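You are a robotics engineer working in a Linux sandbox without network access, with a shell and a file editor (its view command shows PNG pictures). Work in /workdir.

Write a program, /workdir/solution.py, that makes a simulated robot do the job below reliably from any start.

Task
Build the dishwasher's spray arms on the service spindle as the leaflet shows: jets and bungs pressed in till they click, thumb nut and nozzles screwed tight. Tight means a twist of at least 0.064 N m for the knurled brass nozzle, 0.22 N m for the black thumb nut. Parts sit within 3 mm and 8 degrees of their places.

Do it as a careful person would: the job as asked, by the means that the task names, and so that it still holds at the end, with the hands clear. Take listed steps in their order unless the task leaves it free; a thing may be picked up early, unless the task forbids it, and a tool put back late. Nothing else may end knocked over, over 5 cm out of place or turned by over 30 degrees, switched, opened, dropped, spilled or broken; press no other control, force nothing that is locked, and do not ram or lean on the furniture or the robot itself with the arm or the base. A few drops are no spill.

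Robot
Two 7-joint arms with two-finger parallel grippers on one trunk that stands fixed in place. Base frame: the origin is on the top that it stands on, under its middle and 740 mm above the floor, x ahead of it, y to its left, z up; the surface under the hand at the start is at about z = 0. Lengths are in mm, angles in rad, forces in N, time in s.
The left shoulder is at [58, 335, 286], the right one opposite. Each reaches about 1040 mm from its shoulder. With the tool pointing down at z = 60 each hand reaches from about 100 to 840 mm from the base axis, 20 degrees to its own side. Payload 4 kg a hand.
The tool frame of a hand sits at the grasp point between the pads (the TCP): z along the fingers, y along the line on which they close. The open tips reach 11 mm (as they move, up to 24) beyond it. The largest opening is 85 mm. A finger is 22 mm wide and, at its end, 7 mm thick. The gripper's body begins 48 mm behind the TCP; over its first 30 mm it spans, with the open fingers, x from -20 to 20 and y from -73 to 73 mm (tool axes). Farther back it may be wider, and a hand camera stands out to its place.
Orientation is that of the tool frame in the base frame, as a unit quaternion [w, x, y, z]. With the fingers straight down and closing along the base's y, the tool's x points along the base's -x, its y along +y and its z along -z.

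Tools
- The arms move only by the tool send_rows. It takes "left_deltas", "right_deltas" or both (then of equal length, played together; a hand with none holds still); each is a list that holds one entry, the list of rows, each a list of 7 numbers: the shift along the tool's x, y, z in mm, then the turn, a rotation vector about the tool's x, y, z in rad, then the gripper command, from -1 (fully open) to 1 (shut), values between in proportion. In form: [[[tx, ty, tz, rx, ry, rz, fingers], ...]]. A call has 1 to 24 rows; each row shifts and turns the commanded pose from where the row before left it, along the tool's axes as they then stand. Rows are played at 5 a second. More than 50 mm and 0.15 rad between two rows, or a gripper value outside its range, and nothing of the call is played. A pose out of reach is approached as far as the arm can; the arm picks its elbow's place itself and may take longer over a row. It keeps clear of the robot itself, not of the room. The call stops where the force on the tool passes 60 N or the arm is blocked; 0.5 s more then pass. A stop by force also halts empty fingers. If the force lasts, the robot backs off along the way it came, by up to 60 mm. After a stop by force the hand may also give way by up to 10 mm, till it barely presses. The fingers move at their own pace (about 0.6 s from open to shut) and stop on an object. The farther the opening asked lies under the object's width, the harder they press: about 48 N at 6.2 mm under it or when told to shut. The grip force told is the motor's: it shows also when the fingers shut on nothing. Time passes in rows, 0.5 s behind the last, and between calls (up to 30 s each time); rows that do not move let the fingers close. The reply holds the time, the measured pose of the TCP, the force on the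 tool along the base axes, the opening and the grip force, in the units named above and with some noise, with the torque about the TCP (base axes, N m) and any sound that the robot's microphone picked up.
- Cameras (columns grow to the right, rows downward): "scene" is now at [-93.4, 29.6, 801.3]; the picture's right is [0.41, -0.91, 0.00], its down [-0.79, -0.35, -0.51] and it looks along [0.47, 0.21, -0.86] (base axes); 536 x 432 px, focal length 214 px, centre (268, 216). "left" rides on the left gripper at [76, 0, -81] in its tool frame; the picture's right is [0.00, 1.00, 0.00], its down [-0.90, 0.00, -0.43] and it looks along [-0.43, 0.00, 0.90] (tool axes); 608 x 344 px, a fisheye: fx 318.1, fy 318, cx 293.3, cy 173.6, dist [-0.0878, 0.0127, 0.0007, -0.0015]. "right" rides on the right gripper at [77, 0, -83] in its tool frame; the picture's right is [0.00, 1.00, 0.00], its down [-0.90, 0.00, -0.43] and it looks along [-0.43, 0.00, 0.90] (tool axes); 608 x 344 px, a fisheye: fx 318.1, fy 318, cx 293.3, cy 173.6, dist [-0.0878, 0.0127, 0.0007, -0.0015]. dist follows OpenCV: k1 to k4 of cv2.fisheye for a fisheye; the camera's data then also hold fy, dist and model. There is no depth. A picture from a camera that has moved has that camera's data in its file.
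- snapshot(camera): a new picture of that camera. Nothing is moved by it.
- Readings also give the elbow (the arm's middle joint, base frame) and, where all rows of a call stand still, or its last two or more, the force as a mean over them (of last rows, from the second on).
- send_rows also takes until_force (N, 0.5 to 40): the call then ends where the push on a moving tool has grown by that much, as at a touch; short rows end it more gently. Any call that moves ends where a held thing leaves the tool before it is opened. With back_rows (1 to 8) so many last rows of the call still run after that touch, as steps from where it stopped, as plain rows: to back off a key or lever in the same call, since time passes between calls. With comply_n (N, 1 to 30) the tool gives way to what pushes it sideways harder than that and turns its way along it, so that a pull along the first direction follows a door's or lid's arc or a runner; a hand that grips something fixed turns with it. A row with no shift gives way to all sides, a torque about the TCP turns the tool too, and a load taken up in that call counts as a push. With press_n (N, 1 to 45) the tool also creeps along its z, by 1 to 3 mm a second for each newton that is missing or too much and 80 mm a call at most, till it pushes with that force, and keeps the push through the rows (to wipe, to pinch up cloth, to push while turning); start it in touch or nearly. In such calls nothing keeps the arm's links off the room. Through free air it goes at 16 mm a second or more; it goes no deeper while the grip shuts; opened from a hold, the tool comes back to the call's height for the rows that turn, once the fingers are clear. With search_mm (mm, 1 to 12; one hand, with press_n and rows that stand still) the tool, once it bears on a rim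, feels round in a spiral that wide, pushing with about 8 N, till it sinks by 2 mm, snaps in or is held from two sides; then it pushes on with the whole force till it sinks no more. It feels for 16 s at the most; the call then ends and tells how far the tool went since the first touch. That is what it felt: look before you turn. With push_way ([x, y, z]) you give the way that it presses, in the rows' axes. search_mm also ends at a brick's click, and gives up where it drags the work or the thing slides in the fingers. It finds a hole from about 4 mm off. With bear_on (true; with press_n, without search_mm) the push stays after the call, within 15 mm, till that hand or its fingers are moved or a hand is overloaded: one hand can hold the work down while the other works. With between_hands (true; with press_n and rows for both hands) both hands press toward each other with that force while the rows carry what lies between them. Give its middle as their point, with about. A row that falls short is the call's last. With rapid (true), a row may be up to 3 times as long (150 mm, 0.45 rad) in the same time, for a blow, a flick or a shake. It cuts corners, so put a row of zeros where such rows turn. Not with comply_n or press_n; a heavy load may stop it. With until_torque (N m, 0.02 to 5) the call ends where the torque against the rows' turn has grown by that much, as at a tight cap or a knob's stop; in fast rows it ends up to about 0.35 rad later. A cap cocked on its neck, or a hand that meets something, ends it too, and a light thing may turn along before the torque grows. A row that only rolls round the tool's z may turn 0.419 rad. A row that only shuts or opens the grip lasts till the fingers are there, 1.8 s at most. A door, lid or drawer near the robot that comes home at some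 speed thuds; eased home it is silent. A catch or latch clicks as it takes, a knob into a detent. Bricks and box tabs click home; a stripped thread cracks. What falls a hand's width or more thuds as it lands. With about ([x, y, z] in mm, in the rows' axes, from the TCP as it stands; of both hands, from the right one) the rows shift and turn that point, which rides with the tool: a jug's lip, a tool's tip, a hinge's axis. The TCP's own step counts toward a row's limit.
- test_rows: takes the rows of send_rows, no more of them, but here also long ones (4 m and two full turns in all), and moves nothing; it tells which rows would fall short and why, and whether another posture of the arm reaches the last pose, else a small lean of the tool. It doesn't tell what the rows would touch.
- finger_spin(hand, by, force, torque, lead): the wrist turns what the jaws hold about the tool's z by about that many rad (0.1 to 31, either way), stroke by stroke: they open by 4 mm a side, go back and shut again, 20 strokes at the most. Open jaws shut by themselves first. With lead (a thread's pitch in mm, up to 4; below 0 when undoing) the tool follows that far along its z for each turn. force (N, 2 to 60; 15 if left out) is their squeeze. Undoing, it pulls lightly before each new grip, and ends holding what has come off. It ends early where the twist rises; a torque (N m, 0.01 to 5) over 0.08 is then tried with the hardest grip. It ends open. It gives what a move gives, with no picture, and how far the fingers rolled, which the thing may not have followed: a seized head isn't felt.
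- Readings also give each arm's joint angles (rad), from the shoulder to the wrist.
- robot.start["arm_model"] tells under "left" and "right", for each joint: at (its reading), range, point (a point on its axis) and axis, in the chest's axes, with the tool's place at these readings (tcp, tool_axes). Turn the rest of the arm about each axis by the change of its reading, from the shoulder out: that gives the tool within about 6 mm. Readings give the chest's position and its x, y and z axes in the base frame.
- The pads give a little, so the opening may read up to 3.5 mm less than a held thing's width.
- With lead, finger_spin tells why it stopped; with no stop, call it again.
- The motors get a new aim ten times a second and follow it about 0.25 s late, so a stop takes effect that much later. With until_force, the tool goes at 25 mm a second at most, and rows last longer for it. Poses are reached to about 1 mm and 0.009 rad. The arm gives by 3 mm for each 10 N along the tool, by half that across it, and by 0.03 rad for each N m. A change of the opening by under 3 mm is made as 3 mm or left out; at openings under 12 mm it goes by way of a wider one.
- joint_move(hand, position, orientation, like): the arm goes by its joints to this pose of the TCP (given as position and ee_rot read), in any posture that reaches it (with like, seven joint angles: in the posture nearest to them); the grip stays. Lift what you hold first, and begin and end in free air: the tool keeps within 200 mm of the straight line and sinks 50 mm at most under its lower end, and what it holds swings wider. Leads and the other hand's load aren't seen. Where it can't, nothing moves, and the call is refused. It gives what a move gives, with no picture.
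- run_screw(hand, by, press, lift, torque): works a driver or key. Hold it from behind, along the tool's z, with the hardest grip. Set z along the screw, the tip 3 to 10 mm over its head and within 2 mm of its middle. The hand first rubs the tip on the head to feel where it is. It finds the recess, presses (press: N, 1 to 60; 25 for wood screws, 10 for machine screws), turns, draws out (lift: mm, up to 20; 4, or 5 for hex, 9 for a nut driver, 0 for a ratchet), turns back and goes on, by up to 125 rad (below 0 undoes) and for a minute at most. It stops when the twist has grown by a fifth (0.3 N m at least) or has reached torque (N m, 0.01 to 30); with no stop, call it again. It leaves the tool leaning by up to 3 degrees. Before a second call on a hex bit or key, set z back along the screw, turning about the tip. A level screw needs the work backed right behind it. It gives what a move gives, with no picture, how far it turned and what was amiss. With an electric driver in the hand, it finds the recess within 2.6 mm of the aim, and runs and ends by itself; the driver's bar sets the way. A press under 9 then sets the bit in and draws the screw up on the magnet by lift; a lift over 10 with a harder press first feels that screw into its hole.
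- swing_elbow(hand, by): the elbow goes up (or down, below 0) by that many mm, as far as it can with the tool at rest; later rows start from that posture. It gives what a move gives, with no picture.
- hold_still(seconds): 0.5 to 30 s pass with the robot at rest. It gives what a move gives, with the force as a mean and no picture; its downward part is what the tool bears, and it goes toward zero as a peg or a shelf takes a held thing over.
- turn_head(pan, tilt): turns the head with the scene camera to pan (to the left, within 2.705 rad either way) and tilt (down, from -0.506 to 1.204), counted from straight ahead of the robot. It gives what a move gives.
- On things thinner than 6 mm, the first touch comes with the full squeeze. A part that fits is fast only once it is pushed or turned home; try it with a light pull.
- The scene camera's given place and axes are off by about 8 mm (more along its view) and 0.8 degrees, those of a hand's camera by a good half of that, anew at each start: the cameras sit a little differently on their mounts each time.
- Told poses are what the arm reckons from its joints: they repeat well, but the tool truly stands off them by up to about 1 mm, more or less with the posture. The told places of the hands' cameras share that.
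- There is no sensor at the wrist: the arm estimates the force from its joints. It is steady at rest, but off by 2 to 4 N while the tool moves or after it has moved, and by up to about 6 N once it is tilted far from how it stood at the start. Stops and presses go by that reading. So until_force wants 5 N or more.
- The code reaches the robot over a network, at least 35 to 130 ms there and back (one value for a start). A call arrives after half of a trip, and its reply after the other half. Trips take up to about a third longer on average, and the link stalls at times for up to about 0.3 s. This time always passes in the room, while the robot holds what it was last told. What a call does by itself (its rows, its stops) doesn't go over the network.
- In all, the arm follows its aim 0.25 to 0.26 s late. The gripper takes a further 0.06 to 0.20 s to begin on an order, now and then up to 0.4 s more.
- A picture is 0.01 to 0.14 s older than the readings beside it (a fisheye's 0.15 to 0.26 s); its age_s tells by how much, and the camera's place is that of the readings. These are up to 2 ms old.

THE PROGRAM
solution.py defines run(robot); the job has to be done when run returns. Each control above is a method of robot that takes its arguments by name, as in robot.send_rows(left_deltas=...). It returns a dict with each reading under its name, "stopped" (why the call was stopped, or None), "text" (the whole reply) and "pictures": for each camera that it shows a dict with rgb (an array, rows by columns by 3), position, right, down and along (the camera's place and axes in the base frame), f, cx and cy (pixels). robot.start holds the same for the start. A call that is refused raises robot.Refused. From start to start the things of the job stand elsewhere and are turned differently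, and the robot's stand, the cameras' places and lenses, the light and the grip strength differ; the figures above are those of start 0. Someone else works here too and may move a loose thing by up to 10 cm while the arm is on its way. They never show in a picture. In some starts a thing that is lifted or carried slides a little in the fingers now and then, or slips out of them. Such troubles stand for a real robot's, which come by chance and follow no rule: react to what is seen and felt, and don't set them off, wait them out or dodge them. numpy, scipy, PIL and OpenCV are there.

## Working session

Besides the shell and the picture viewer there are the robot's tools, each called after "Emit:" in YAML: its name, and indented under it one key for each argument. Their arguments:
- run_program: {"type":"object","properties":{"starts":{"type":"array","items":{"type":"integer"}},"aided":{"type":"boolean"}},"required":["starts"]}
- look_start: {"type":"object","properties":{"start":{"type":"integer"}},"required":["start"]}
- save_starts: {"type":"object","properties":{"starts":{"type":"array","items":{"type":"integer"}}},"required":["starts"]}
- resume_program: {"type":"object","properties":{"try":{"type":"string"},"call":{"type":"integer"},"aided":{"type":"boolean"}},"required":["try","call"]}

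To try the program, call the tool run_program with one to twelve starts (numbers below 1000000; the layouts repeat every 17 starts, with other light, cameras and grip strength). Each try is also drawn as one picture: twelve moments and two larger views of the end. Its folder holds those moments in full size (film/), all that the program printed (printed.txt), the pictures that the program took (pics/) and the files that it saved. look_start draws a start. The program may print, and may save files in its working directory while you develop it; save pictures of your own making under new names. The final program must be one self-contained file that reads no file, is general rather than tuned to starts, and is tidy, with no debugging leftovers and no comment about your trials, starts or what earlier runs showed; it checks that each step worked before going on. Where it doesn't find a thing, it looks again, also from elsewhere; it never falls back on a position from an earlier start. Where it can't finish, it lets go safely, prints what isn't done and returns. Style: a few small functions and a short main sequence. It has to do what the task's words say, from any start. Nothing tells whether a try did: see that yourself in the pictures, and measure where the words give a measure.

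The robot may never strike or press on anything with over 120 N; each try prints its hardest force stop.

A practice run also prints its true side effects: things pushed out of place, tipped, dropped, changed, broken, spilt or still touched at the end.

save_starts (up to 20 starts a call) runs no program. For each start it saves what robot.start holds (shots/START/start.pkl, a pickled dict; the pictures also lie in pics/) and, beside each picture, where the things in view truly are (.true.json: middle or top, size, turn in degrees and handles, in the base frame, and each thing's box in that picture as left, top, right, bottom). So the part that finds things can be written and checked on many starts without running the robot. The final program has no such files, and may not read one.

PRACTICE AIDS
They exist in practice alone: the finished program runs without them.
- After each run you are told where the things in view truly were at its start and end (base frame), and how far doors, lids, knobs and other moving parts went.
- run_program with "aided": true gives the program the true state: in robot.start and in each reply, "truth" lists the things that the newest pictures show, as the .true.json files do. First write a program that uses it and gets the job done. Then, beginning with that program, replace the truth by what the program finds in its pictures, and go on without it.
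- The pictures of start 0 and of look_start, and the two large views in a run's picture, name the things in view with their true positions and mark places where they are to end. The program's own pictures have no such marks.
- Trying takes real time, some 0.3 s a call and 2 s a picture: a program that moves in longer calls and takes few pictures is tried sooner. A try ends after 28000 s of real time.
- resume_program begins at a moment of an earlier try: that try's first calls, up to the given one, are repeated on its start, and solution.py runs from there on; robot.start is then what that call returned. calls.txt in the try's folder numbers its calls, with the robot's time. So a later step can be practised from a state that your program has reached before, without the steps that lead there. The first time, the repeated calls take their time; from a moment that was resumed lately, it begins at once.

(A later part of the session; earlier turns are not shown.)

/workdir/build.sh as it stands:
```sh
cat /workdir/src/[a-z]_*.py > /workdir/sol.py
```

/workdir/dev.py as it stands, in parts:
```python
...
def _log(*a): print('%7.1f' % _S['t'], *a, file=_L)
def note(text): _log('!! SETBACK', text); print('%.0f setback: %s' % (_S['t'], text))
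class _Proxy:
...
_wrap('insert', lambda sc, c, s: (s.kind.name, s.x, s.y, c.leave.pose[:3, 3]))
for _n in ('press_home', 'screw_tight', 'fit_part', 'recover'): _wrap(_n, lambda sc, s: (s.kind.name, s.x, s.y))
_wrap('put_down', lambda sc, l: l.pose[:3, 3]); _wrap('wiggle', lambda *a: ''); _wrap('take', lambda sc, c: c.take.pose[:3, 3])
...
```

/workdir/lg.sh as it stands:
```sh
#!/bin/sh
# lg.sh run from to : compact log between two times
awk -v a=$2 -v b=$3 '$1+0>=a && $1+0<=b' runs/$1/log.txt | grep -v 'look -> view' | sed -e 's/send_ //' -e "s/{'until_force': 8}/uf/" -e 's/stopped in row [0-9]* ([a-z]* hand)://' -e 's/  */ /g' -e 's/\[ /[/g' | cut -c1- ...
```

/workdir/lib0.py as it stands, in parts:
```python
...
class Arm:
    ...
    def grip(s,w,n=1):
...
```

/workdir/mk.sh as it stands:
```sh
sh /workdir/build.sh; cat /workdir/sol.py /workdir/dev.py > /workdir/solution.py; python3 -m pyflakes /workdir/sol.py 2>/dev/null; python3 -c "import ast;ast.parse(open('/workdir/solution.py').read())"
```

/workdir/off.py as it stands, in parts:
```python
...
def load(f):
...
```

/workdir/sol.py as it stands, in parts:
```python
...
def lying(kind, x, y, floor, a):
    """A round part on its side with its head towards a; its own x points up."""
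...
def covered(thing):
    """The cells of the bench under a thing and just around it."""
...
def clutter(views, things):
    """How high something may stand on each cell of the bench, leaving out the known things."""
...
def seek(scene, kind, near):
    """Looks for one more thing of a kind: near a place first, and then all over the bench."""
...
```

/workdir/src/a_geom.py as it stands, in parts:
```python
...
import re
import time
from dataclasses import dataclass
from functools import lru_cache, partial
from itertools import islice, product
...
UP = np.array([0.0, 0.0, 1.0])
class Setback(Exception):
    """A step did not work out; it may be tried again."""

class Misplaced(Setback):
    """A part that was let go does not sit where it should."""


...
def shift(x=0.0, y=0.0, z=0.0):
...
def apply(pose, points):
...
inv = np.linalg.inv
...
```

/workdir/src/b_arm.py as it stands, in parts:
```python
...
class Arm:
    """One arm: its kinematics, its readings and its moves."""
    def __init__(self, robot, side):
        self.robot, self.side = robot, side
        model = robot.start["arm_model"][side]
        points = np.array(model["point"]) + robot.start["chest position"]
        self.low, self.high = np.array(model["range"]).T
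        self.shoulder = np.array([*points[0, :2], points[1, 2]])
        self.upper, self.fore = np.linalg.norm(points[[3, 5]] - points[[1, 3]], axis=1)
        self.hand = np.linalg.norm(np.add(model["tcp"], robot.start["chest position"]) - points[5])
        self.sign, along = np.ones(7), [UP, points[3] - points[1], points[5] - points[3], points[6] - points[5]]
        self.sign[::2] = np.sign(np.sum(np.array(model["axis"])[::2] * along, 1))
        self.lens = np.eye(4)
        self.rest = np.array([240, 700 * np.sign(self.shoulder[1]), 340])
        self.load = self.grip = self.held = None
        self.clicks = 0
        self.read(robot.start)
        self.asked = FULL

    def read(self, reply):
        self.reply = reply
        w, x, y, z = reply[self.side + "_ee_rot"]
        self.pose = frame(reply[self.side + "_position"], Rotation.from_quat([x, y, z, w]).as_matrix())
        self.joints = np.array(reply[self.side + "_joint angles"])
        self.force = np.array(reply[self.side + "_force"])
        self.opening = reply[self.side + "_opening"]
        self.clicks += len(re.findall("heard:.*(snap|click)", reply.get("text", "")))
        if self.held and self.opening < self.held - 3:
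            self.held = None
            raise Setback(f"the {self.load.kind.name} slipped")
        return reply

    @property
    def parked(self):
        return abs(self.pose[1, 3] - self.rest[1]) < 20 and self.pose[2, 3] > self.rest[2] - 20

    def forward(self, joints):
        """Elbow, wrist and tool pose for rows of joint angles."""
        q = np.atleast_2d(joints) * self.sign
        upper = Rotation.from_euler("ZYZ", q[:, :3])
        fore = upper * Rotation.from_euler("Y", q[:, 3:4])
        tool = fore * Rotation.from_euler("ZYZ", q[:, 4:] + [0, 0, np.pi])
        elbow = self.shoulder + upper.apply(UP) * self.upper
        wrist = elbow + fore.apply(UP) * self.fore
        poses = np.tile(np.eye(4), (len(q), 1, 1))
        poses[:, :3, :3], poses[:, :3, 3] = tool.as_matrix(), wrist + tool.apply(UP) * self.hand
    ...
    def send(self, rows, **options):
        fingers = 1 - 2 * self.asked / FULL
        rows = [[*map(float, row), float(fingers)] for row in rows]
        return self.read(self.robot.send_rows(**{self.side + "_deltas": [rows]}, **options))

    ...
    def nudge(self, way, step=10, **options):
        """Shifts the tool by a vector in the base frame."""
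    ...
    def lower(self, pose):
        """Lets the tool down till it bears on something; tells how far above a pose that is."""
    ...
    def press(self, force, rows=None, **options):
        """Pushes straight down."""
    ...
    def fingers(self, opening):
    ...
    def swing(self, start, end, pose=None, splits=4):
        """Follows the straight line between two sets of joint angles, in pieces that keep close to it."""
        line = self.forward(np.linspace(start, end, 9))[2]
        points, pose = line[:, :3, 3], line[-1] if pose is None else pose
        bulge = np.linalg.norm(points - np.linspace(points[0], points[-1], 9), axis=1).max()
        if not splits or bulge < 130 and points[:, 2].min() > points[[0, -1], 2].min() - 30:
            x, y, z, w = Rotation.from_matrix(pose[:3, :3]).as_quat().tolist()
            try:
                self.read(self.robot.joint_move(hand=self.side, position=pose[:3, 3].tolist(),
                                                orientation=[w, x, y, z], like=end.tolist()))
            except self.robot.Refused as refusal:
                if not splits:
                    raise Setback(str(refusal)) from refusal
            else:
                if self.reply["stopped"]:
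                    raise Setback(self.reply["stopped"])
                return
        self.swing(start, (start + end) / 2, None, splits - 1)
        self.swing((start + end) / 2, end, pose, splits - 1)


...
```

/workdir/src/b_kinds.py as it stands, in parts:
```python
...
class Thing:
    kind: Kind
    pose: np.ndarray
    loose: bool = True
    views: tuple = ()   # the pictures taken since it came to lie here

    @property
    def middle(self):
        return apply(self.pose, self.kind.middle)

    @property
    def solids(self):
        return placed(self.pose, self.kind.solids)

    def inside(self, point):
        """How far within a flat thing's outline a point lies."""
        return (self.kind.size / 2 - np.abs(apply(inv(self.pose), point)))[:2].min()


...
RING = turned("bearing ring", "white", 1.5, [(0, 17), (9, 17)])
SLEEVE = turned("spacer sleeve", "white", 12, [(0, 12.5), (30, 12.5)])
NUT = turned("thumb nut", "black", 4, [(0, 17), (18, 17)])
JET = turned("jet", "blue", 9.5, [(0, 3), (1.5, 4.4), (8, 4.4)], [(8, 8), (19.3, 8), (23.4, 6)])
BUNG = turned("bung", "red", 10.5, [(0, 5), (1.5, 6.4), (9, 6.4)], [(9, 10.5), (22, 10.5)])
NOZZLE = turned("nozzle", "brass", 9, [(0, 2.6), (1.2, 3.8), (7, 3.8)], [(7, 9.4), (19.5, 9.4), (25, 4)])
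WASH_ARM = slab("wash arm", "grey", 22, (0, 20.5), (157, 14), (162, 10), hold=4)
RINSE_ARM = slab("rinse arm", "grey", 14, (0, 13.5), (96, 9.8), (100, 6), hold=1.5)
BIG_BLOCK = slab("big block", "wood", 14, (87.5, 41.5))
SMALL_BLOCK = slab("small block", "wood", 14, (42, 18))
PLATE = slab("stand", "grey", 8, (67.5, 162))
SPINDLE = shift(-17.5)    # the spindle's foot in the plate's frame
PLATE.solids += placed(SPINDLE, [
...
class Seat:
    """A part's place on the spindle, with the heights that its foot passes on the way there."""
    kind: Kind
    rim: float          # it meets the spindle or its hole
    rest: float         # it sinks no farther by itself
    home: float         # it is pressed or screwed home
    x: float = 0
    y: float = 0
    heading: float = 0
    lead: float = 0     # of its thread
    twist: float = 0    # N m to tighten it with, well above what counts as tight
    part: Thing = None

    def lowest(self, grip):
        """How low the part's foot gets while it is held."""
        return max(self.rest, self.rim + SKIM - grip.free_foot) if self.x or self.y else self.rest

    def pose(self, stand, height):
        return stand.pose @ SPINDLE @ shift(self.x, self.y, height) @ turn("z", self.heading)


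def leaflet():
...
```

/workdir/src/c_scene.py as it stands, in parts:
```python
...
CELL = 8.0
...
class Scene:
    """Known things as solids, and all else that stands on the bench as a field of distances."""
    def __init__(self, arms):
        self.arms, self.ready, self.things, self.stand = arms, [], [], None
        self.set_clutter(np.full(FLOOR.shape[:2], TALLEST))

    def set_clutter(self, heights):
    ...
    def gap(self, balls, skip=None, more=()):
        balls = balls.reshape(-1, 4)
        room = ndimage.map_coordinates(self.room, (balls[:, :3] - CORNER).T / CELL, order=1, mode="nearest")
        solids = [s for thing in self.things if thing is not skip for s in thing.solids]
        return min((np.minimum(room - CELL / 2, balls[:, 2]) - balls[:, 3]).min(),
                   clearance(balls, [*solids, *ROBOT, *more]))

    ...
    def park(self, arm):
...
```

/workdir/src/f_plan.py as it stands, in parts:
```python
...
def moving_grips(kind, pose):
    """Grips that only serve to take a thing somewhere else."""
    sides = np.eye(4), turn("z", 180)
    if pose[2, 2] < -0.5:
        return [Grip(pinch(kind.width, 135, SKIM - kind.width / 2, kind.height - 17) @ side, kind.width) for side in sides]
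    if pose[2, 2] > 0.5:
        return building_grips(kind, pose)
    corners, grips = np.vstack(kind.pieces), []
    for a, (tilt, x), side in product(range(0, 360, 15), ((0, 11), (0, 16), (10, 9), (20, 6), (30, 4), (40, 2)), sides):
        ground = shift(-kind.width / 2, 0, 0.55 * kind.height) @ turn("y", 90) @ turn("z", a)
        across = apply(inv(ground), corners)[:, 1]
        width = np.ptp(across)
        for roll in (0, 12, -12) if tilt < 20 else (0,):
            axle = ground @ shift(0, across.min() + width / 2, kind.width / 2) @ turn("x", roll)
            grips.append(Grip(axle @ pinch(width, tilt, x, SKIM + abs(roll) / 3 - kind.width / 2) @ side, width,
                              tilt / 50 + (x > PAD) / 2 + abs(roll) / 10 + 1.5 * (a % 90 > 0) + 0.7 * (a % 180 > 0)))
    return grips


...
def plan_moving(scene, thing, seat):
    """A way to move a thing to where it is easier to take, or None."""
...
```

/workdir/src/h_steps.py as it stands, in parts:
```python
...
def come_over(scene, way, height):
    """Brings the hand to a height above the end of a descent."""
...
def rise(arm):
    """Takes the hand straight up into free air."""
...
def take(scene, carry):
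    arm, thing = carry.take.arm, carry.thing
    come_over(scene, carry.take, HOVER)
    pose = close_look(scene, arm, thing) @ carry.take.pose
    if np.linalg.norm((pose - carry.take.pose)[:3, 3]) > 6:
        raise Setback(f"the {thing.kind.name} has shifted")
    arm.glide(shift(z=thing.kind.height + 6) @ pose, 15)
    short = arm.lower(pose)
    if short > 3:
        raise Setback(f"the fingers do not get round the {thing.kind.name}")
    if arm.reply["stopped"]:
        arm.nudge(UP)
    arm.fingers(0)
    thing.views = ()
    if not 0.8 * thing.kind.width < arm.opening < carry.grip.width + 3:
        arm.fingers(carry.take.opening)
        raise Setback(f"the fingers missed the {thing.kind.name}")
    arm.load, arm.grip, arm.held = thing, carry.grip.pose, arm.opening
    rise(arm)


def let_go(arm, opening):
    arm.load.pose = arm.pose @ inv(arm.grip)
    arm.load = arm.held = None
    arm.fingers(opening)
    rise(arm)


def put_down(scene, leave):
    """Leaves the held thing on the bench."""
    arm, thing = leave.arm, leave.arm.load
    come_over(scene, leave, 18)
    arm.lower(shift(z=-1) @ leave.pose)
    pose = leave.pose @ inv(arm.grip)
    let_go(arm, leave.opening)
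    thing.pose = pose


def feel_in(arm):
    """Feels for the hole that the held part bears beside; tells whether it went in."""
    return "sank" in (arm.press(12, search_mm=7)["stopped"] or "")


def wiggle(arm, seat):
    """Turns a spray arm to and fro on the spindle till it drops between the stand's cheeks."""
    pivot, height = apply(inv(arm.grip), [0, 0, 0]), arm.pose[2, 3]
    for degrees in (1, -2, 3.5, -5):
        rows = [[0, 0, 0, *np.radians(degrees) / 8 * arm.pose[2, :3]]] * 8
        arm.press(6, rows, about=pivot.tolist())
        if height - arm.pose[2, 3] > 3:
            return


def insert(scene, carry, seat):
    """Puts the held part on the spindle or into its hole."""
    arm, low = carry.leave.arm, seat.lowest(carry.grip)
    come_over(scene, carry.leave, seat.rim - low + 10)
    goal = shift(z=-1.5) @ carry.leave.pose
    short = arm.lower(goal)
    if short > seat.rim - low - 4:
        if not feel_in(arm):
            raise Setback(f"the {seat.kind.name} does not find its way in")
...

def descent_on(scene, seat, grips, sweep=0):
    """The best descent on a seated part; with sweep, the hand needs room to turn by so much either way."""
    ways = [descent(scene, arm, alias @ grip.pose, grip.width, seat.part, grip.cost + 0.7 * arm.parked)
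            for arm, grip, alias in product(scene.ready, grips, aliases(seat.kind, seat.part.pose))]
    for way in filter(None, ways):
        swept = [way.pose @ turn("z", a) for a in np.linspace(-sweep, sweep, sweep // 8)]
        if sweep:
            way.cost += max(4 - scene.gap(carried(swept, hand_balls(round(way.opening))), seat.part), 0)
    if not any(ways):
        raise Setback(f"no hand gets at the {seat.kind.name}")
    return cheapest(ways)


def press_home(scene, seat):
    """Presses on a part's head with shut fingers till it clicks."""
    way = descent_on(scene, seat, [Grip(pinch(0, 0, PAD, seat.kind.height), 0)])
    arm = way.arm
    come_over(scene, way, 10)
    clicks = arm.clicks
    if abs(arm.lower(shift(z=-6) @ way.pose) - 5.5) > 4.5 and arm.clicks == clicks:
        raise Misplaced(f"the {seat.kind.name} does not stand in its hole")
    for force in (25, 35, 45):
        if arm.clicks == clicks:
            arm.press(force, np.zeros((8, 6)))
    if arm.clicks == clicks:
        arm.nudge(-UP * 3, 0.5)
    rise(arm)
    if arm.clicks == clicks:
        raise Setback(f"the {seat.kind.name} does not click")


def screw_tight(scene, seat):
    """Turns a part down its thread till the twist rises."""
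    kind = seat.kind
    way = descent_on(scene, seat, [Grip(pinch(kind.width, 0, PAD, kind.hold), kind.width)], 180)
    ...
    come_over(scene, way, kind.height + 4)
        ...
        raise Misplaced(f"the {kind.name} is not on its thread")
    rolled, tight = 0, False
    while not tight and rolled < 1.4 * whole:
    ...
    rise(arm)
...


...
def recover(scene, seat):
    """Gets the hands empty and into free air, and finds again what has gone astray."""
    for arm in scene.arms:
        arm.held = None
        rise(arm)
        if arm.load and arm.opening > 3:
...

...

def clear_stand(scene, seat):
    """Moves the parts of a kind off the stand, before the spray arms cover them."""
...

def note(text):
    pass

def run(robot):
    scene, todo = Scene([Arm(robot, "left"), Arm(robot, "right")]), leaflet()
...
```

View /workdir/tmp/m.png

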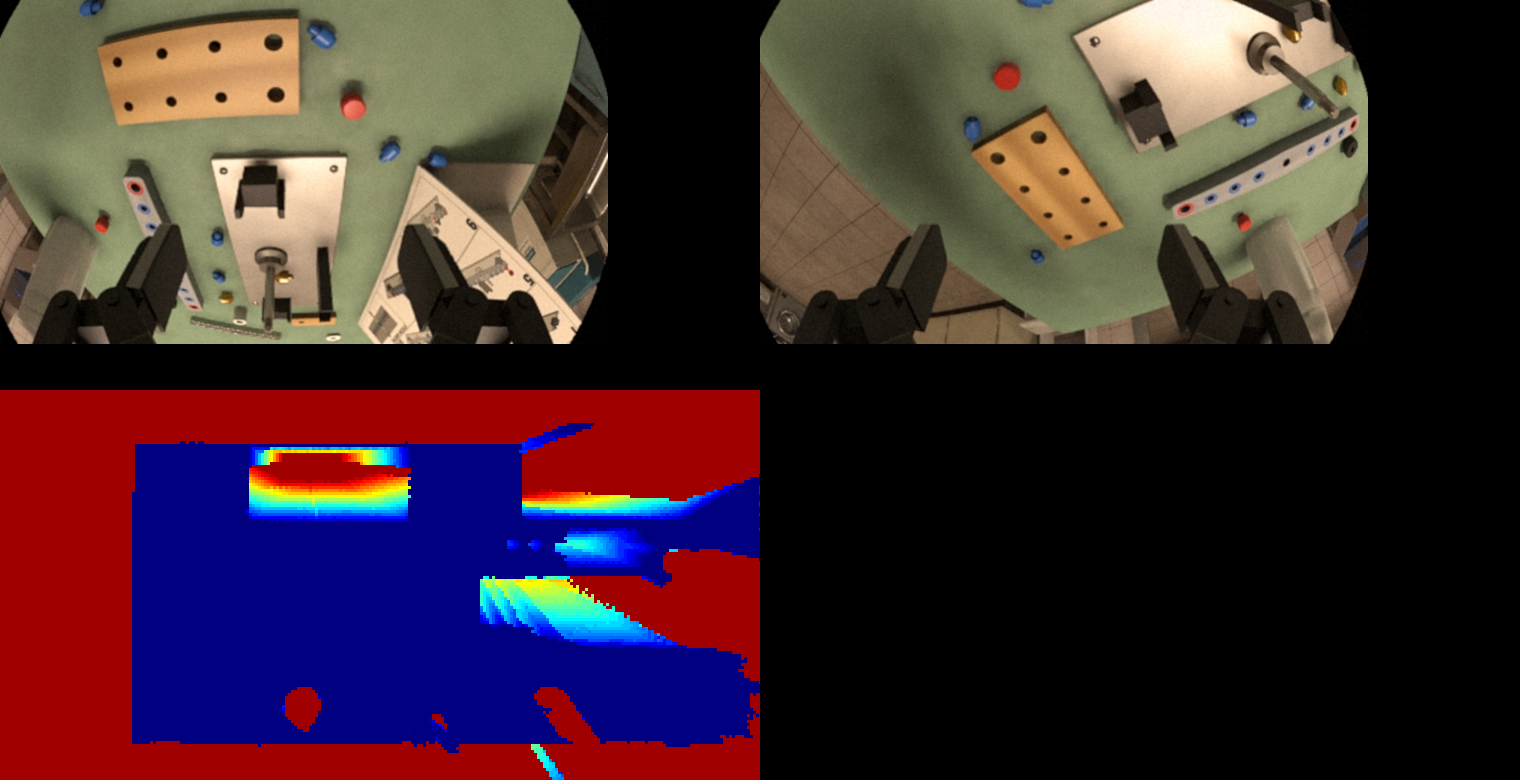

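```bash
cd /workdir && python3 - <<'E'
import re
def sub(f,a,b,n=1):
    s=open(f).read(); assert s.count(a)>=1,(f,a); open(f,'w').write(s.replace(a,b) if n==0 else s.replace(a,b,n))
sub('src/a_geom.py','import time\n','import time\nfrom contextlib import suppress\n')
sub('src/b_kinds.py','SPINDLE = shift(-17.5)','PLATE.pieces[0][:, 2] *= 0.8    # its bevelled edge shows a little below its top\nSPINDLE = shift(-17.5)')
sub('src/b_kinds.py','''    part: Thing = None
''','''    part: Thing = None
    clicks: int = 0     # how many had been heard before the part came
    turned: float = 0   # rad
''')
sub('src/b_kinds.py','# the pictures taken since it came to lie here','# the pictures taken since it came to lie here; None once it is known to be gone')
sub('src/b_arm.py','''        self.load = self.grip = self.held = None
''','''        self.load = self.grip = self.held = self.origin = None
''')
sub('src/b_arm.py','''        if self.held and self.opening < self.held - 3:
            self.held = None
            raise Setback(f"the {self.load.kind.name} slipped")
        return reply
''','''        if self.load and self.opening < self.held - 3:
            thing = self.unload()
            thing.views = None
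            raise Setback(f"the {thing.kind.name} slipped")
        return reply

    def do(self, control, **arguments):
        try:
            return self.read(getattr(self.robot, control)(**arguments))
        except self.robot.Refused as refusal:
            raise Refusal(str(refusal)) from refusal

    def unload(self):
        thing, self.load = self.load, None
        thing.pose = self.pose @ inv(self.grip)
        return thing
''')
sub('src/b_arm.py','''return self.read(self.robot.send_rows(**{self.side + "_deltas": [rows]}, **options))''','''return self.do("send_rows", **{self.side + "_deltas": [rows]}, **options)''')
sub('src/b_arm.py','''            try:
                self.read(self.robot.joint_move(hand=self.side, position=pose[:3, 3].tolist(),
                                                orientation=[w, x, y, z], like=end.tolist()))
            except self.robot.Refused as refusal:
                if not splits:
                    raise Setback(str(refusal)) from refusal
            else:
                if self.reply["stopped"]:
                    raise Setback(self.reply["stopped"])
                return
        self.swing(start''','''            with suppress(Refusal):
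                if self.do("joint_move", hand=self.side, position=pose[:3, 3].tolist(),
                           orientation=[w, x, y, z], like=end.tolist())["stopped"]:
                    raise Setback(f"the {self.side} arm is held up")
                return
        if not splits:
            raise Setback(f"the {self.side} arm finds no way")
        self.swing(start''')
sub('src/a_geom.py','''class Misplaced(Setback):''','''class Refusal(Setback):
    """The robot did not take an order."""


class Misplaced(Setback):''')
sub('src/c_scene.py','''        self.arms, self.ready, self.things, self.stand = arms, [], [], None
''','''        self.arms, self.ready, self.things, self.lost, self.stand = arms, [], [], [], None
        self.margin = CELL / 2
''')
sub('src/c_scene.py','room - CELL / 2','room - self.margin')
sub('src/c_scene.py','''    @property
    def fixtures''','''    @property
    def clicks(self):
        return sum(arm.clicks for arm in self.arms)

    @property
    def fixtures''')
sub('src/f_plan.py','((0, 11), (0, 16), (10, 9), (20, 6), (30, 4), (40, 2))','((0, 11), (0, 16), (10, 9), (15, 16), (20, 6), (30, 4), (40, 2))')

s=open('src/h_steps.py').read()
a=s.index('def let_go'); b=s.index('def descent_on')
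s=s[:a]+'''def let_go(arm, opening):
    arm.unload()
    arm.fingers(opening)
    rise(arm)


def put_down(scene, leave):
    """Leaves the held thing on the bench."""
    arm, thing = leave.arm, leave.arm.load
    come_over(scene, leave, 18)
    arm.lower(shift(z=-1) @ leave.pose)
    let_go(arm, leave.opening)
    thing.pose = leave.pose @ inv(arm.grip)


def feel_in(arm):
    """Feels for the hole that the held part bears beside; tells whether it went in."""
    return "sank" in (arm.press(12, search_mm=7)["stopped"] or "")


def wiggle(arm):
    """Turns a spray arm to and fro on the spindle; tells whether it dropped between the stand's cheeks."""
    pivot, height = apply(inv(arm.grip), [0, 0, 0]), arm.pose[2, 3]
    for degrees in (1, -2, 3.5, -5):
        rows = [[0, 0, 0, *np.radians(degrees) / 8 * arm.pose[2, :3]]] * 8
        arm.press(6, rows, about=pivot.tolist())
        if height - arm.pose[2, 3] > 3:
            return True
    return False


def work_down(arm, seat, goal, depth):
    """Lowers the held part so deep below the rim, feeling its way wherever it catches."""
    above, found = arm.lower(shift(z=-2) @ goal) - 2, False
    for attempt in range(4):
        if above < min(depth - (0 if found else 4), 5):
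            return
        found = wiggle(arm) if attempt % 2 and above < 18 and not seat.kind.round else feel_in(arm)
        above = arm.pose[2, 3] - goal[2, 3]
        if above > 3:
            above = arm.lower(shift(z=-above - 2) @ arm.pose) - 2
        elif not found and above > depth - 3:
            break
    if above > min(depth - 3, 5):
        raise Setback(f"the {seat.kind.name} does not go down")


def insert(scene, carry, seat):
    """Puts the held part on the spindle or into its hole."""
    arm, depth = carry.leave.arm, seat.rim - seat.lowest(carry.grip)
    come_over(scene, carry.leave, depth + 10)
    seat.clicks, seat.turned = scene.clicks, 0
    work_down(arm, seat, carry.leave.pose, depth)
    seat.part, seat.part.loose = arm.load, False
    let_go(arm, carry.leave.opening)
    seat.part.pose = seat.pose(scene.stand, seat.rest)


'''+s[b:]
s=s.replace("arm.load, arm.grip, arm.held = thing, carry.grip.pose, arm.opening","arm.load, arm.grip, arm.held, arm.origin = thing, carry.grip.pose, arm.opening, carry.take")
a=s.index('    clicks = arm.clicks\n'); b=s.index('def screw_tight')
s=s[:a]+'''    if abs(arm.lower(shift(z=-6) @ way.pose) - 5.5) > 4.5 and scene.clicks == seat.clicks:
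        raise Misplaced(f"the {seat.kind.name} does not stand in its hole")
    for force in (25, 35, 45):
        if scene.clicks == seat.clicks or force == 25:
            arm.press(force, np.zeros((8, 6)))
    if scene.clicks == seat.clicks:
        arm.nudge(-UP * 3, 0.5)
    rise(arm)
    if scene.clicks == seat.clicks:
        raise Setback(f"the {seat.kind.name} does not click")


'''+s[b:]
a=s.index('    rolled, tight = 0, False'); b=s.index('def clear_stand')
s=s[:a]+'''    tight, limit = False, seat.turned + 1.4 * whole
    for _ in range(8):
        if not tight and seat.turned < limit:
            reply = arm.do("finger_spin", hand=arm.side, by=25, force=15, lead=seat.lead, torque=seat.twist)
            seat.turned += reply["fingers rolled"]
            tight = "twist" in (reply["stopped"] or "") and reply["fingers rolled"] < 2
    arm.fingers(way.opening)
    rise(arm)
    if not tight or seat.turned < 0.7 * whole:
        raise Setback(f"the {kind.name} does not screw tight")


# ---------------------------------------------------------------- the job

def move_aside(scene, things, seat):
    """Takes one of some things to the free bench, if need be from closer and closer to the clutter."""
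    for margin, thing in product((CELL / 2, 0, -CELL / 2, -CELL), things):
        scene.margin = margin
        carry = plan_moving(scene, thing, seat)
        scene.margin = CELL / 2
        if carry:
            take(scene, carry)
            return put_down(scene, carry.leave)
    for thing in things:
        thing.views = None
    raise Setback(f"no hand gets at the {seat.kind.name}")


def empty_hands(scene):
    """Lifts the hands into free air, and puts back what they hold."""
    for arm in scene.arms:
        rise(arm)
        if arm.load:
            put_down(scene, arm.origin)


def recover(scene):
    """Gets the hands empty and finds again what has gone astray."""
    scene.lost += [thing for thing in scene.things if thing.views is None]
    scene.things = [thing for thing in scene.things if thing.views is not None]
    empty_hands(scene)
    while scene.lost:
        seek(scene, scene.lost[0].kind, scene.lost[0].middle)
        scene.lost.pop(0)


def persist(scene, seat, step):
    """Does a step, and after a setback tries it again."""
    for left in range(9, -1, -1):
        try:
            recover(scene)
            return step(scene, seat)
        except Setback as setback:
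            if isinstance(setback, Misplaced):
                seat.part.loose, seat.part.views, seat.part = True, (), None
            note(scene, setback)
            if not left:
                raise


'''+s[b:]
s=s.replace("def note(text):","def note(scene, text):")
s=s.replace('''    for arm in scene.arms:
        scene.park(arm)
''','''    withdraw(scene)
''').replace('''def run(robot):''','''def withdraw(scene):
    """Lets go of all and draws the hands back."""
    with suppress(Setback):
        empty_hands(scene)
    for arm in scene.arms:
        with suppress(Setback):
            if arm.load:
                arm.lower(shift(z=-arm.pose[2, 3]) @ arm.pose)
                let_go(arm, arm.opening + 14)
            scene.park(arm)


def run(robot):''')
open('src/h_steps.py','w').write(s)

sub('dev.py',"def note(text): _log('!! SETBACK', text); print('%.0f setback: %s' % (_S['t'], text))",
"""def note(sc, text):
    _log('!! SETBACK', text); print('%.0f setback: %s' % (_S['t'], text))
    _pk.dump(dict(things=[(t.kind.name, t.pose, t.loose) for t in sc.things], H=sc.heights, joints=[a.joints for a in sc.arms], ready=[a.side for a in sc.ready]), open('scene%d.pkl' % _S['t'], 'wb'))""")
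sub('dev.py',"'fit_part', 'recover')","'fit_part')")
E
sh mk.sh; cat > tmp/r2.py <<'E'
import sys; sys.path.insert(0,'/workdir'); sys.path.insert(0,'/workdir/tmp')
from off import *
from p1 import park,setq,R
K={k.name:k for k in(PLATE,BIG_BLOCK,SMALL_BLOCK,WASH_ARM,RINSE_ARM,JET,BUNG,NOZZLE,RING,SLEEVE,NUT)}
th,H=pickle.load(open('tmp/s17b.pkl','rb'))
arms=[Arm(R,'left'),Arm(R,'right')]; sc=Scene(arms); sc.things=[Thing(K[n],p,l) for n,p,l in th if n!='jet']; sc.stand=sc.things[0]; sc.set_clutter(H); sc.ready=arms
for a in arms: park(sc,a)
for x,y,hd in((576.1,476.9,-10.8),(545,400,85),(545,300,0),(545,300,180),(548,200,45)):
  j=Thing(JET,lying(JET,x,y,0,hd)); sc.things.append(j); sc.set_clutter(H*~covered(j))
  for m in (4,0,-4,-8):
    sc.margin=m; t=time.time(); c=plan_moving(sc,j,leaflet()[7])
    print(x,y,hd,m,c and (c.take.arm.side,c.take.pose[:3,3]-j.middle,c.take.pose[:3,2],c.take.pose[:3,1],c.grip.width,c.take.opening,c.take.cost),time.time()-t)
    if c: break
  sc.things.pop()
E
python3 tmp/r2.py
```

```text
576.1 476.9 -10.8 4 ('left', array([-0.44, 11.24, 19.17]), array([ 0.02, -0.26, -0.97]), array([ 1.  ,  0.07, -0.  ]), np.float64(24.932035741086885), np.float64(31.932035741086885), np.float64(3.8877562014723495)) 3.7213006019592285
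545 400 85 4 ('left', array([-11.52,   1.01,  19.25]), array([ 0.26, -0.02, -0.97]), array([ 0.09,  1.  , -0.  ]), np.float64(23.4), np.float64(30.4), np.float64(3.2673241935026804)) 4.575140714645386
545 300 0 4 ('right', array([-10.46,  -4.88,  22.98]), array([ 0.26,  0.2 , -0.94]), array([0.  , 0.98, 0.21]), np.float64(16.0), np.float64(23.0), np.float64(4.099287767242687)) 4.668777704238892
545 300 180 4 ('right', array([-12.8 ,  -4.88,  22.98]), array([ 0.26,  0.2 , -0.94]), array([0.  , 0.98, 0.21]), np.float64(16.0), np.float64(23.0), np.float64(3.578364775058839)) 4.797453165054321
548 200 45 4 ('right', array([-10.74,   1.06,  19.27]), array([ 0.26, -0.  , -0.97]), array([ 0.,  1., -0.]), np.float64(22.91025971044414), np.float64(29.91025971044414), np.float64(5.415809729367018)) 5.295384883880615
```

```bash
cd /workdir && python3 - <<'E'
s=open('src/h_steps.py').read()
a='''        above = arm.pose[2, 3] - goal[2, 3]
        if above > 3:
            above = arm.lower(shift(z=-above - 2) @ arm.pose) - 2
        elif not found and above > depth - 3:
            break
'''
assert a in s
s=s.replace(a,'''        above = arm.lower(shift(z=goal[2, 3] - 2 - arm.pose[2, 3]) @ arm.pose) - 2
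''')
open('src/h_steps.py','w').write(s)
E
sh mk.sh
```

```text
(no output)
```

Emit:
run_program:
  starts: [17,18,20,23]
  aided: true

```text
start 17: the program ran to its end; ended at 1007 s after 492 calls; force stops 0; side effects: none; picture: runs/025_start17/film.png
truly, at the start (base frame, mm): bearing ring middle [505.0, -30.0, 5.0], turned 156.0 degrees; grey wash arm middle [245.0, 311.0, 11.0], turned -92.0 degrees; spacer sleeve middle [319.0, 129.0, 15.0], turned 95.0 degrees; steel rinse arm middle [293.0, 27.0, 7.0], turned -21.0 degrees; blue jet middle [306.0, 262.0, 8.0], turned 116.0 degrees; blue jet middle [325.0, 358.0, 8.0], turned 77.0 degrees; blue jet middle [249.0, 657.0, 8.0], turned -9.0 degrees; blue jet middle [515.0, 487.0, 8.0], turned -127.0 degrees; blue jet middle [445.0, 602.0, 8.0], turned 141.0 degrees; blue jet middle [444.0, 381.0, 16.0], turned -174.0 degrees; red bung middle [473.0, 541.0, 11.0], turned -35.0 degrees; red bung middle [156.0, 381.0, 11.0], turned 125.0 degrees; knurled brass nozzle middle [304.0, 189.0, 10.0], turned 9.0 degrees; knurled brass nozzle middle [406.0, 280.0, 18.0], turned -176.0 degrees; black thumb nut middle [182.0, 153.0, 9.0], turned -86.0 degrees; short divider middle [335.0, -168.0, 36.0], turned 0.0 degrees
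truly, at the end (base frame, mm): bearing ring middle [391.0, 320.0, 33.0], turned -174.0 degrees; grey wash arm middle [390.0, 320.0, 48.0], turned -90.0 degrees; spacer sleeve middle [391.0, 320.0, 74.0], turned 107.0 degrees; steel rinse arm middle [390.0, 320.0, 96.0], turned 180.0 degrees; blue jet middle [390.0, 433.0, 63.0], turned 119.0 degrees; blue jet middle [390.0, 400.0, 63.0], turned 90.0 degrees; blue jet middle [390.0, 365.0, 63.0], turned 59.0 degrees; blue jet middle [390.0, 275.0, 63.0], turned -41.0 degrees; red bung middle [390.0, 466.0, 61.0], turned -26.0 degrees; red bung middle [390.0, 174.0, 61.0], turned 30.0 degrees; knurled brass nozzle middle [304.0, 189.0, 10.0], turned 9.0 degrees; knurled brass nozzle middle [244.0, -32.0, 10.0], turned 61.0 degrees; black thumb nut middle [182.0, 153.0, 9.0], turned -86.0 degrees; orange beaker middle [262.0, -675.0, 40.0], turned 0.0 degrees; orange beaker middle [262.0, -763.0, 40.0], turned 0.0 degrees; orange beaker middle [350.0, -675.0, 40.0], turned 0.0 degrees
810 setback: the thumb nut is no longer there
831 setback: the thumb nut is no longer there
851 setback: the thumb nut is no longer there
872 setback: the thumb nut is no longer there
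892 setback: the thumb nut is no longer there
913 setback: the thumb nut is no longer there
934 setback: the thumb nut is no longer there
954 setback: the thumb nut is no longer there
975 setback: the thumb nut is no longer there
996 setback: the thumb nut is no longer there
Stopped, as the thumb nut is no longer there. Not done: thumb nut, nozzle, nozzle
time 1007, cpu 71

start 18: the program ran to its end; ended at 1573 s after 572 calls; force stops 0; side effects: none; picture: runs/025_start18/film.png
truly, at the start (base frame, mm): bearing ring middle [395.0, -112.0, 5.0], turned -52.0 degrees; grey wash arm middle [210.0, 134.0, 11.0], turned -86.0 degrees; spacer sleeve middle [279.0, 108.0, 15.0], turned 171.0 degrees; steel rinse arm middle [311.0, -192.0, 7.0], turned 90.0 degrees; blue jet middle [302.0, 234.0, 8.0], turned 123.0 degrees; blue jet middle [273.0, 544.0, 8.0], turned 40.0 degrees; blue jet middle [418.0, 278.0, 16.0], turned -94.0 degrees; blue jet middle [295.0, 331.0, 8.0], turned -122.0 degrees; blue jet middle [441.0, 207.0, 16.0], turned 14.0 degrees; blue jet middle [425.0, 99.0, 16.0], turned 98.0 degrees; red bung middle [384.0, 547.0, 11.0], turned -129.0 degrees; red bung middle [190.0, 375.0, 11.0], turned 110.0 degrees; knurled brass nozzle middle [422.0, -26.0, 9.0], turned 105.0 degrees; knurled brass nozzle middle [386.0, -223.0, 10.0], turned 164.0 degrees; black thumb nut middle [317.0, -42.0, 9.0], turned 148.0 degrees; spray arm leaflet middle [632.0, 286.0, 133.0], turned -82.0 degrees
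truly, at the end (base frame, mm): grey wash arm middle [390.0, 170.0, 48.0], turned -90.0 degrees; steel rinse arm middle [390.0, 170.0, 96.0], turned 179.0 degrees; blue jet middle [390.0, 125.0, 63.0], turned -71.0 degrees; blue jet middle [390.0, 57.0, 63.0], turned -98.0 degrees; blue jet middle [390.0, 90.0, 63.0], turned -167.0 degrees; red bung middle [390.0, 24.0, 61.0], turned -174.0 degrees; knurled brass nozzle middle [307.0, 171.0, 109.0], turned -123.0 degrees; knurled brass nozzle middle [473.0, 169.0, 109.0], turned 70.0 degrees; black thumb nut middle [390.0, 170.0, 112.0], turned -155.0 degrees; orange beaker middle [262.0, -825.0, 40.0], turned 0.0 degrees; small blue beaker rack middle [312.0, -620.0, 57.0], turned -90.0 degrees; orange beaker middle [350.0, -825.0, 40.0], turned 0.0 degrees; orange beaker middle [262.0, -913.0, 40.0], turned 0.0 degrees; orange beaker middle [438.0, -825.0, 40.0], turned 0.0 degrees; orange beaker middle [350.0, -913.0, 40.0], turned 0.0 degrees; orange beaker middle [438.0, -913.0, 40.0], turned 0.0 degrees
248 setback: the wash arm has shifted
275 setback: the wash arm has shifted
368 setback: the wash arm does not go down
383 setback: the wash arm has shifted
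505 setback: the jet slipped
time 1573, cpu 72

start 20: the program ran to its end; ended at 1531 s after 561 calls; force stops 0; side effects: none; picture: runs/025_start20/film.png
truly, at the start (base frame, mm): bearing ring middle [253.0, -77.0, 5.0], turned 86.0 degrees; grey wash arm middle [170.0, 116.0, 11.0], turned -60.0 degrees; spacer sleeve middle [361.0, -279.0, 15.0], turned -112.0 degrees; steel rinse arm middle [472.0, -316.0, 7.0], turned 97.0 degrees; blue jet middle [465.0, 385.0, 8.0], turned 125.0 degrees; blue jet middle [474.0, 303.0, 8.0], turned -59.0 degrees; blue jet middle [515.0, 150.0, 8.0], turned -138.0 degrees; blue jet middle [233.0, 303.0, 8.0], turned 123.0 degrees; blue jet middle [425.0, 14.0, 16.0], turned 69.0 degrees; blue jet middle [497.0, 197.0, 8.0], turned -4.0 degrees; red bung middle [157.0, 351.0, 11.0], turned -125.0 degrees; red bung middle [356.0, 425.0, 11.0], turned 132.0 degrees; knurled brass nozzle middle [242.0, -196.0, 10.0], turned 41.0 degrees; knurled brass nozzle middle [403.0, -173.0, 9.0], turned 178.0 degrees; black thumb nut middle [206.0, -290.0, 9.0], turned 156.0 degrees; spray arm leaflet middle [627.0, 181.0, 133.0], turned -89.0 degrees
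truly, at the end (base frame, mm): grey wash arm middle [390.0, 70.0, 48.0], turned -90.0 degrees; spacer sleeve middle [389.0, 70.0, 74.0], turned -38.0 degrees; steel rinse arm middle [390.0, 70.0, 96.0], turned 180.0 degrees; blue jet middle [390.0, -43.0, 63.0], turned 90.0 degrees; blue jet middle [391.0, 183.0, 63.0], turned 161.0 degrees; blue jet middle [390.0, -10.0, 63.0], turned -118.0 degrees; blue jet middle [390.0, 25.0, 63.0], turned -135.0 degrees; red bung middle [389.0, -76.0, 61.0], turned -162.0 degrees; red bung middle [391.0, 216.0, 62.0], turned 139.0 degrees; knurled brass nozzle middle [473.0, 69.0, 109.0], turned -119.0 degrees; knurled brass nozzle middle [307.0, 70.0, 109.0], turned 51.0 degrees; black thumb nut middle [390.0, 70.0, 112.0], turned 19.0 degrees; small blue beaker rack middle [312.0, -720.0, 57.0], turned -90.0 degrees; long divider middle [335.0, -522.0, 36.0], turned 0.0 degrees; orange beaker middle [262.0, -925.0, 40.0], turned 0.0 degrees; orange beaker middle [350.0, -925.0, 40.0], turned 0.0 degrees
307 setback: the jet slipped
516 setback: the jet is no longer there
608 setback: the jet slipped
864 setback: the thumb nut is no longer there
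909 setback: the thumb nut is no longer there
time 1531, cpu 91

start 23: the program ran to its end; ended at 1497 s after 534 calls; force stops 0; side effects: none; picture: runs/025_start23/film.png
truly, at the start (base frame, mm): bearing ring middle [198.0, 680.0, 5.0], turned -49.0 degrees; grey wash arm middle [102.0, 517.0, 11.0], turned 159.0 degrees; spacer sleeve middle [473.0, 692.0, 15.0], turned -57.0 degrees; steel rinse arm middle [300.0, 311.0, 7.0], turned -92.0 degrees; blue jet middle [145.0, 900.0, 8.0], turned -29.0 degrees; blue jet middle [413.0, 685.0, 16.0], turned -60.0 degrees; blue jet middle [366.0, 554.0, 16.0], turned 152.0 degrees; blue jet middle [313.0, 573.0, 16.0], turned 49.0 degrees; blue jet middle [431.0, 863.0, 8.0], turned -128.0 degrees; blue jet middle [258.0, 651.0, 8.0], turned 65.0 degrees; red bung middle [166.0, 854.0, 11.0], turned 66.0 degrees; red bung middle [169.0, 774.0, 11.0], turned -9.0 degrees; knurled brass nozzle middle [381.0, 621.0, 18.0], turned 2.0 degrees; knurled brass nozzle middle [372.0, 714.0, 18.0], turned 94.0 degrees; black thumb nut middle [472.0, 333.0, 9.0], turned 10.0 degrees; long divider middle [285.0, 28.0, 36.0], turned 0.0 degrees
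truly, at the end (base frame, mm): grey wash arm middle [340.0, 620.0, 48.0], turned -90.0 degrees; spacer sleeve middle [340.0, 620.0, 74.0], turned -62.0 degrees; steel rinse arm middle [340.0, 620.0, 96.0], turned 180.0 degrees; blue jet middle [339.0, 540.0, 63.0], turned -51.0 degrees; blue jet middle [339.0, 575.0, 63.0], turned -62.0 degrees; blue jet middle [340.0, 700.0, 63.0], turned 158.0 degrees; blue jet middle [340.0, 665.0, 63.0], turned 150.0 degrees; blue jet middle [339.0, 507.0, 63.0], turned -60.0 degrees; blue jet middle [340.0, 733.0, 63.0], turned 147.0 degrees; red bung middle [339.0, 474.0, 61.0], turned 94.0 degrees; red bung middle [340.0, 767.0, 62.0], turned -5.0 degrees; knurled brass nozzle middle [257.0, 621.0, 109.0], turned 138.0 degrees; knurled brass nozzle middle [423.0, 620.0, 109.0], turned 134.0 degrees; black thumb nut middle [340.0, 620.0, 112.0], turned 159.0 degrees; orange beaker middle [212.0, -463.0, 40.0], turned 0.0 degrees; orange beaker middle [300.0, -463.0, 40.0], turned 0.0 degrees
348 setback: the wash arm does not go down
time 1497, cpu 48
```

```bash
cd /workdir; ./lg.sh 025_start18 240 420 | grep -vE 'joint| #[0-9]+ [lr] \[.*w [0-9.]+ $' | cut -c1-250; echo; ./lg.sh 025_start23 262 372 | grep -vE 'joint| #[0-9]+ [lr] \[.*w [0-9.]+ $'
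```

```text
 248.3 close_look -> wash arm [211.9 123.8 10.9] tilt 0 hd -85.5 moved [1. -11. -0.] TRUE err [-5.1 78.8 -0.1] tilt 0 yaw -86 (0.0s)
 248.3 !! SETBACK the wash arm has shifted
 250.9 fit_part ('wash arm', 0, 0)
 250.9 plan_building -> wash arm [211.9 123.8 10.9] tilt 0 hd -85.5 by right tilt 0/0 grip 0.7 cost 1.3/1.2 spare 14/14 to [389.8 130. 63.3] (0.5s)
 250.9 take [215. 84. 26.3]
 274.6 close_look -> wash arm [216.4 66. 10.9] tilt 0 hd -85.3 moved [4.5 -57.9 -0. ] TRUE err [-0.6 21. -0.1] tilt 0 yaw -86 (0.0s)
 274.6 !! SETBACK the wash arm has shifted
 277.7 fit_part ('wash arm', 0, 0)
 277.7 plan_building -> wash arm [216.4 66. 10.9] tilt 0 hd -85.3 by right tilt 0/0 grip 0.7 cost 0.8/0.8 spare 14/14 to [389.8 130. 63.3] (0.4s)
 277.7 take [219.6 26.1 26.3]
 281.3 close_look -> wash arm [216.9 61.1 10.9] tilt 0 hd -85.4 moved [0.5 -4.9 -0. ] TRUE err [-0.1 16.1 -0.1] tilt 0 yaw -86 (0.0s)
 284.8 #124 r uf [220.4 21.5 26.8] F [1.1 0.1 -1.2] w 55.1 
 288.8 insert ('wash arm', 0, 0, array([389.8, 130. , 63.3]))
 292.1 in hand before descent TRUE err [-0. 16.6 0.3] tilt 0 yaw -90
 294.1 #131 r uf [389.9 130.9 145.1] F [0.1 0.3 -1.8] w 40.9 FORCE
 295.3 #132 r uf [389.7 130.7 144.9] F [0.5 -0.3 -1.8] w 40.9 FORCE
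 312.4 #133 r {'press_n': 12, 'search_mm': 7} [384.9 133.2 142.5] F [-1.2 -2.3 8. ] w 40.9 the right tool went since the first touch: [-5.5, 2.7, -2.5]
 313.6 #134 r uf [384.3 133.4 141.6] F [0.3 0. -1.7] w 40.9 FORCE
 330.7 #135 r {'press_n': 12, 'search_mm': 7} [384.3 127.7 139.4] F [4. -0.1 4.3] w 40.9 the right tool went since the first touch: [0.5, -5.6, -2.0]
 331.9 #136 r uf [384.4 127.4 138.6] F [1.8 1. -3.3] w 40.9 FORCE
 349.0 #137 r {'press_n': 12, 'search_mm': 7} [379.5 130.9 136.8] F [1.1 -5.4 7.9] w 40.9 the right tool went since the first touch: [-5.2, 3.1, 0.1]
 350.1 #138 r uf [378.2 131.5 136.4] F [1. 0.7 -2. ] w 40.9 FORCE
 367.2 #139 r {'press_n': 12, 'search_mm': 7} [372.9 133.6 136.3] F [0. -8.3 9.1] w 40.9 the right tool went since the first touch: [-5.7, 0.9, 0.1]
 368.4 #140 r uf [372.8 134. 135.6] F [-0.1 -0.3 -2. ] w 40.9 FORCE
 368.4 !! SETBACK the wash arm does not go down
 370.3 put_down [219.6 26.1 26.3]
 374.2 in hand before descent TRUE err [-1.8 16.6 -2.7] tilt 7 yaw -85
 376.1 #146 r uf [220.1 26.5 25.7] F [0.6 1.7 -0.1] w 40.9 
 380.1 fit_part ('wash arm', 0, 0)
 380.1 plan_building -> wash arm [216.4 66. 10.9] tilt 0 hd -85.3 by right tilt 0/0 grip 0.7 cost 0.7/0.9 spare 14/14 to [389.8 130. 63.3] (0.4s)
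 380.1 take [219.6 26.1 26.3]
 382.9 close_look -> wash arm [219.1 54.3 10.9] tilt 0 hd -85.7 moved [2.7 -11.7 0. ] TRUE err [1.1 3.3 -0.1] tilt 0 yaw -86 (0.0s)
 382.9 !! SETBACK the wash arm has shifted
 385.6 fit_part ('wash arm', 0, 0)
 385.6 plan_building -> wash arm [219.1 54.3 10.9] tilt 0 hd -85.7 by right tilt 0/0 grip 0.7 cost 0.7/0.9 spare 14/14 to [389.8 130. 63.3] (0.4s)
 385.6 take [222.1 14.4 26.3]
 388.4 close_look -> wash arm [219.2 53.8 10.9] tilt 0 hd -85.7 moved [0.1 -0.4 0. ] TRUE err [1.2 2.8 -0.1] tilt 0 yaw -86 (0.0s)
 391.9 #159 r uf [222.7 14. 26.1] F [0.4 1.2 -1. ] w 54.8 
 396.4 insert ('wash arm', 0, 0, array([389.8, 130. , 63.3]))
 399.7 in hand before descent TRUE err [0.5 3.2 0.9] tilt 0 yaw -90
 401.7 #166 r uf [389.4 130.4 144. ] F [-0.5 2.4 -1.7] w 39.6 FORCE
 402.9 #167 r uf [390.2 129.6 143.8] F [-0.3 1.3 -0.7] w 39.6 FORCE
 411.2 #168 r {'press_n': 12, 'search_mm': 7} [389.6 133.2 64.1] F [-0.1 1.5 -3.2] w 39.6 the right tool went since the first touch: [-0.2, 2.6, -79.2]
 411.9 #169 r uf [389.8 133.7 63.3] F [-0.3 0.9 -0.5] w 39.6 
 415.6 fit_part ('jet', 0, 45)
 415.6 plan_building -> jet [180. -100. 8.] tilt 90 hd -120.0 by right tilt 21/69 grip 0.0 cost 0.2/1.6 spare 14/14 to [371.2 208.3 79.4] (1.2s)
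 415.6 take [187.9 -86.4 27.8]

 271.4 in hand before descent TRUE err [-0. 5.3 3.8] tilt 4 yaw -89
 273.3 #132 l uf [339.4 659.1 148.7] F [-1.4 0.6 -0.3] w 40.0 FORCE
 274.4 #133 l uf [338.9 659. 148.4] F [-1.1 0.6 -1.6] w 40.0 FORCE
 291.5 #134 l {'press_n': 12, 'search_mm': 7} [335.2 656.5 146.2] F [0. -1.7 6.9] w 40.0 the left tool went since the first touch: [-3.9, -2.7, -1.5]
 292.8 #135 l uf [335.2 658.3 144. ] F [-0.3 0.6 -1.8] w 39.6 FORCE
 293.9 #136 l uf [334.9 658. 143.8] F [-0.9 1.7 0.1] w 39.6 FORCE
 311.1 #137 l {'press_n': 12, 'search_mm': 7} [333.4 652. 146.2] F [2.3 3. 6.6] w 39.6 the left tool went since the first touch: [-1.6, -6.2, 2.6]
 312.2 #138 l uf [332.5 651.8 146.2] F [0.5 1.6 0.3] w 39.6 FORCE
 329.1 #139 l {'press_n': 12, 'search_mm': 7} [328. 648. 147.7] F [1.1 -0.1 7.1] w 39.6 the left tool went since the first touch: [-4.4, -3.8, 1.1]
 330.2 #140 l uf [327.8 648. 147.7] F [0.9 0.5 1.3] w 39.6 FORCE
 347.4 #141 l {'press_n': 12, 'search_mm': 7} [327.9 642.1 148.2] F [3.4 2.3 5.6] w 40.0 the left tool went since the first touch: [0.2, -6.0, 0.9]
 348.5 #142 l uf [326.9 641.7 148.4] F [1.3 1.2 0. ] w 40.0 FORCE
 348.5 !! SETBACK the wash arm does not go down
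 350.4 put_down [141.3 503.6 28.4]
 369.2 in hand before descent TRUE err [5.4 -2.3 -3. ] tilt 7 yaw 159
 371.4 #149 l uf [140.8 503. 29. ] F [0.3 -0.2 0. ] w 40.0 FORCE
```

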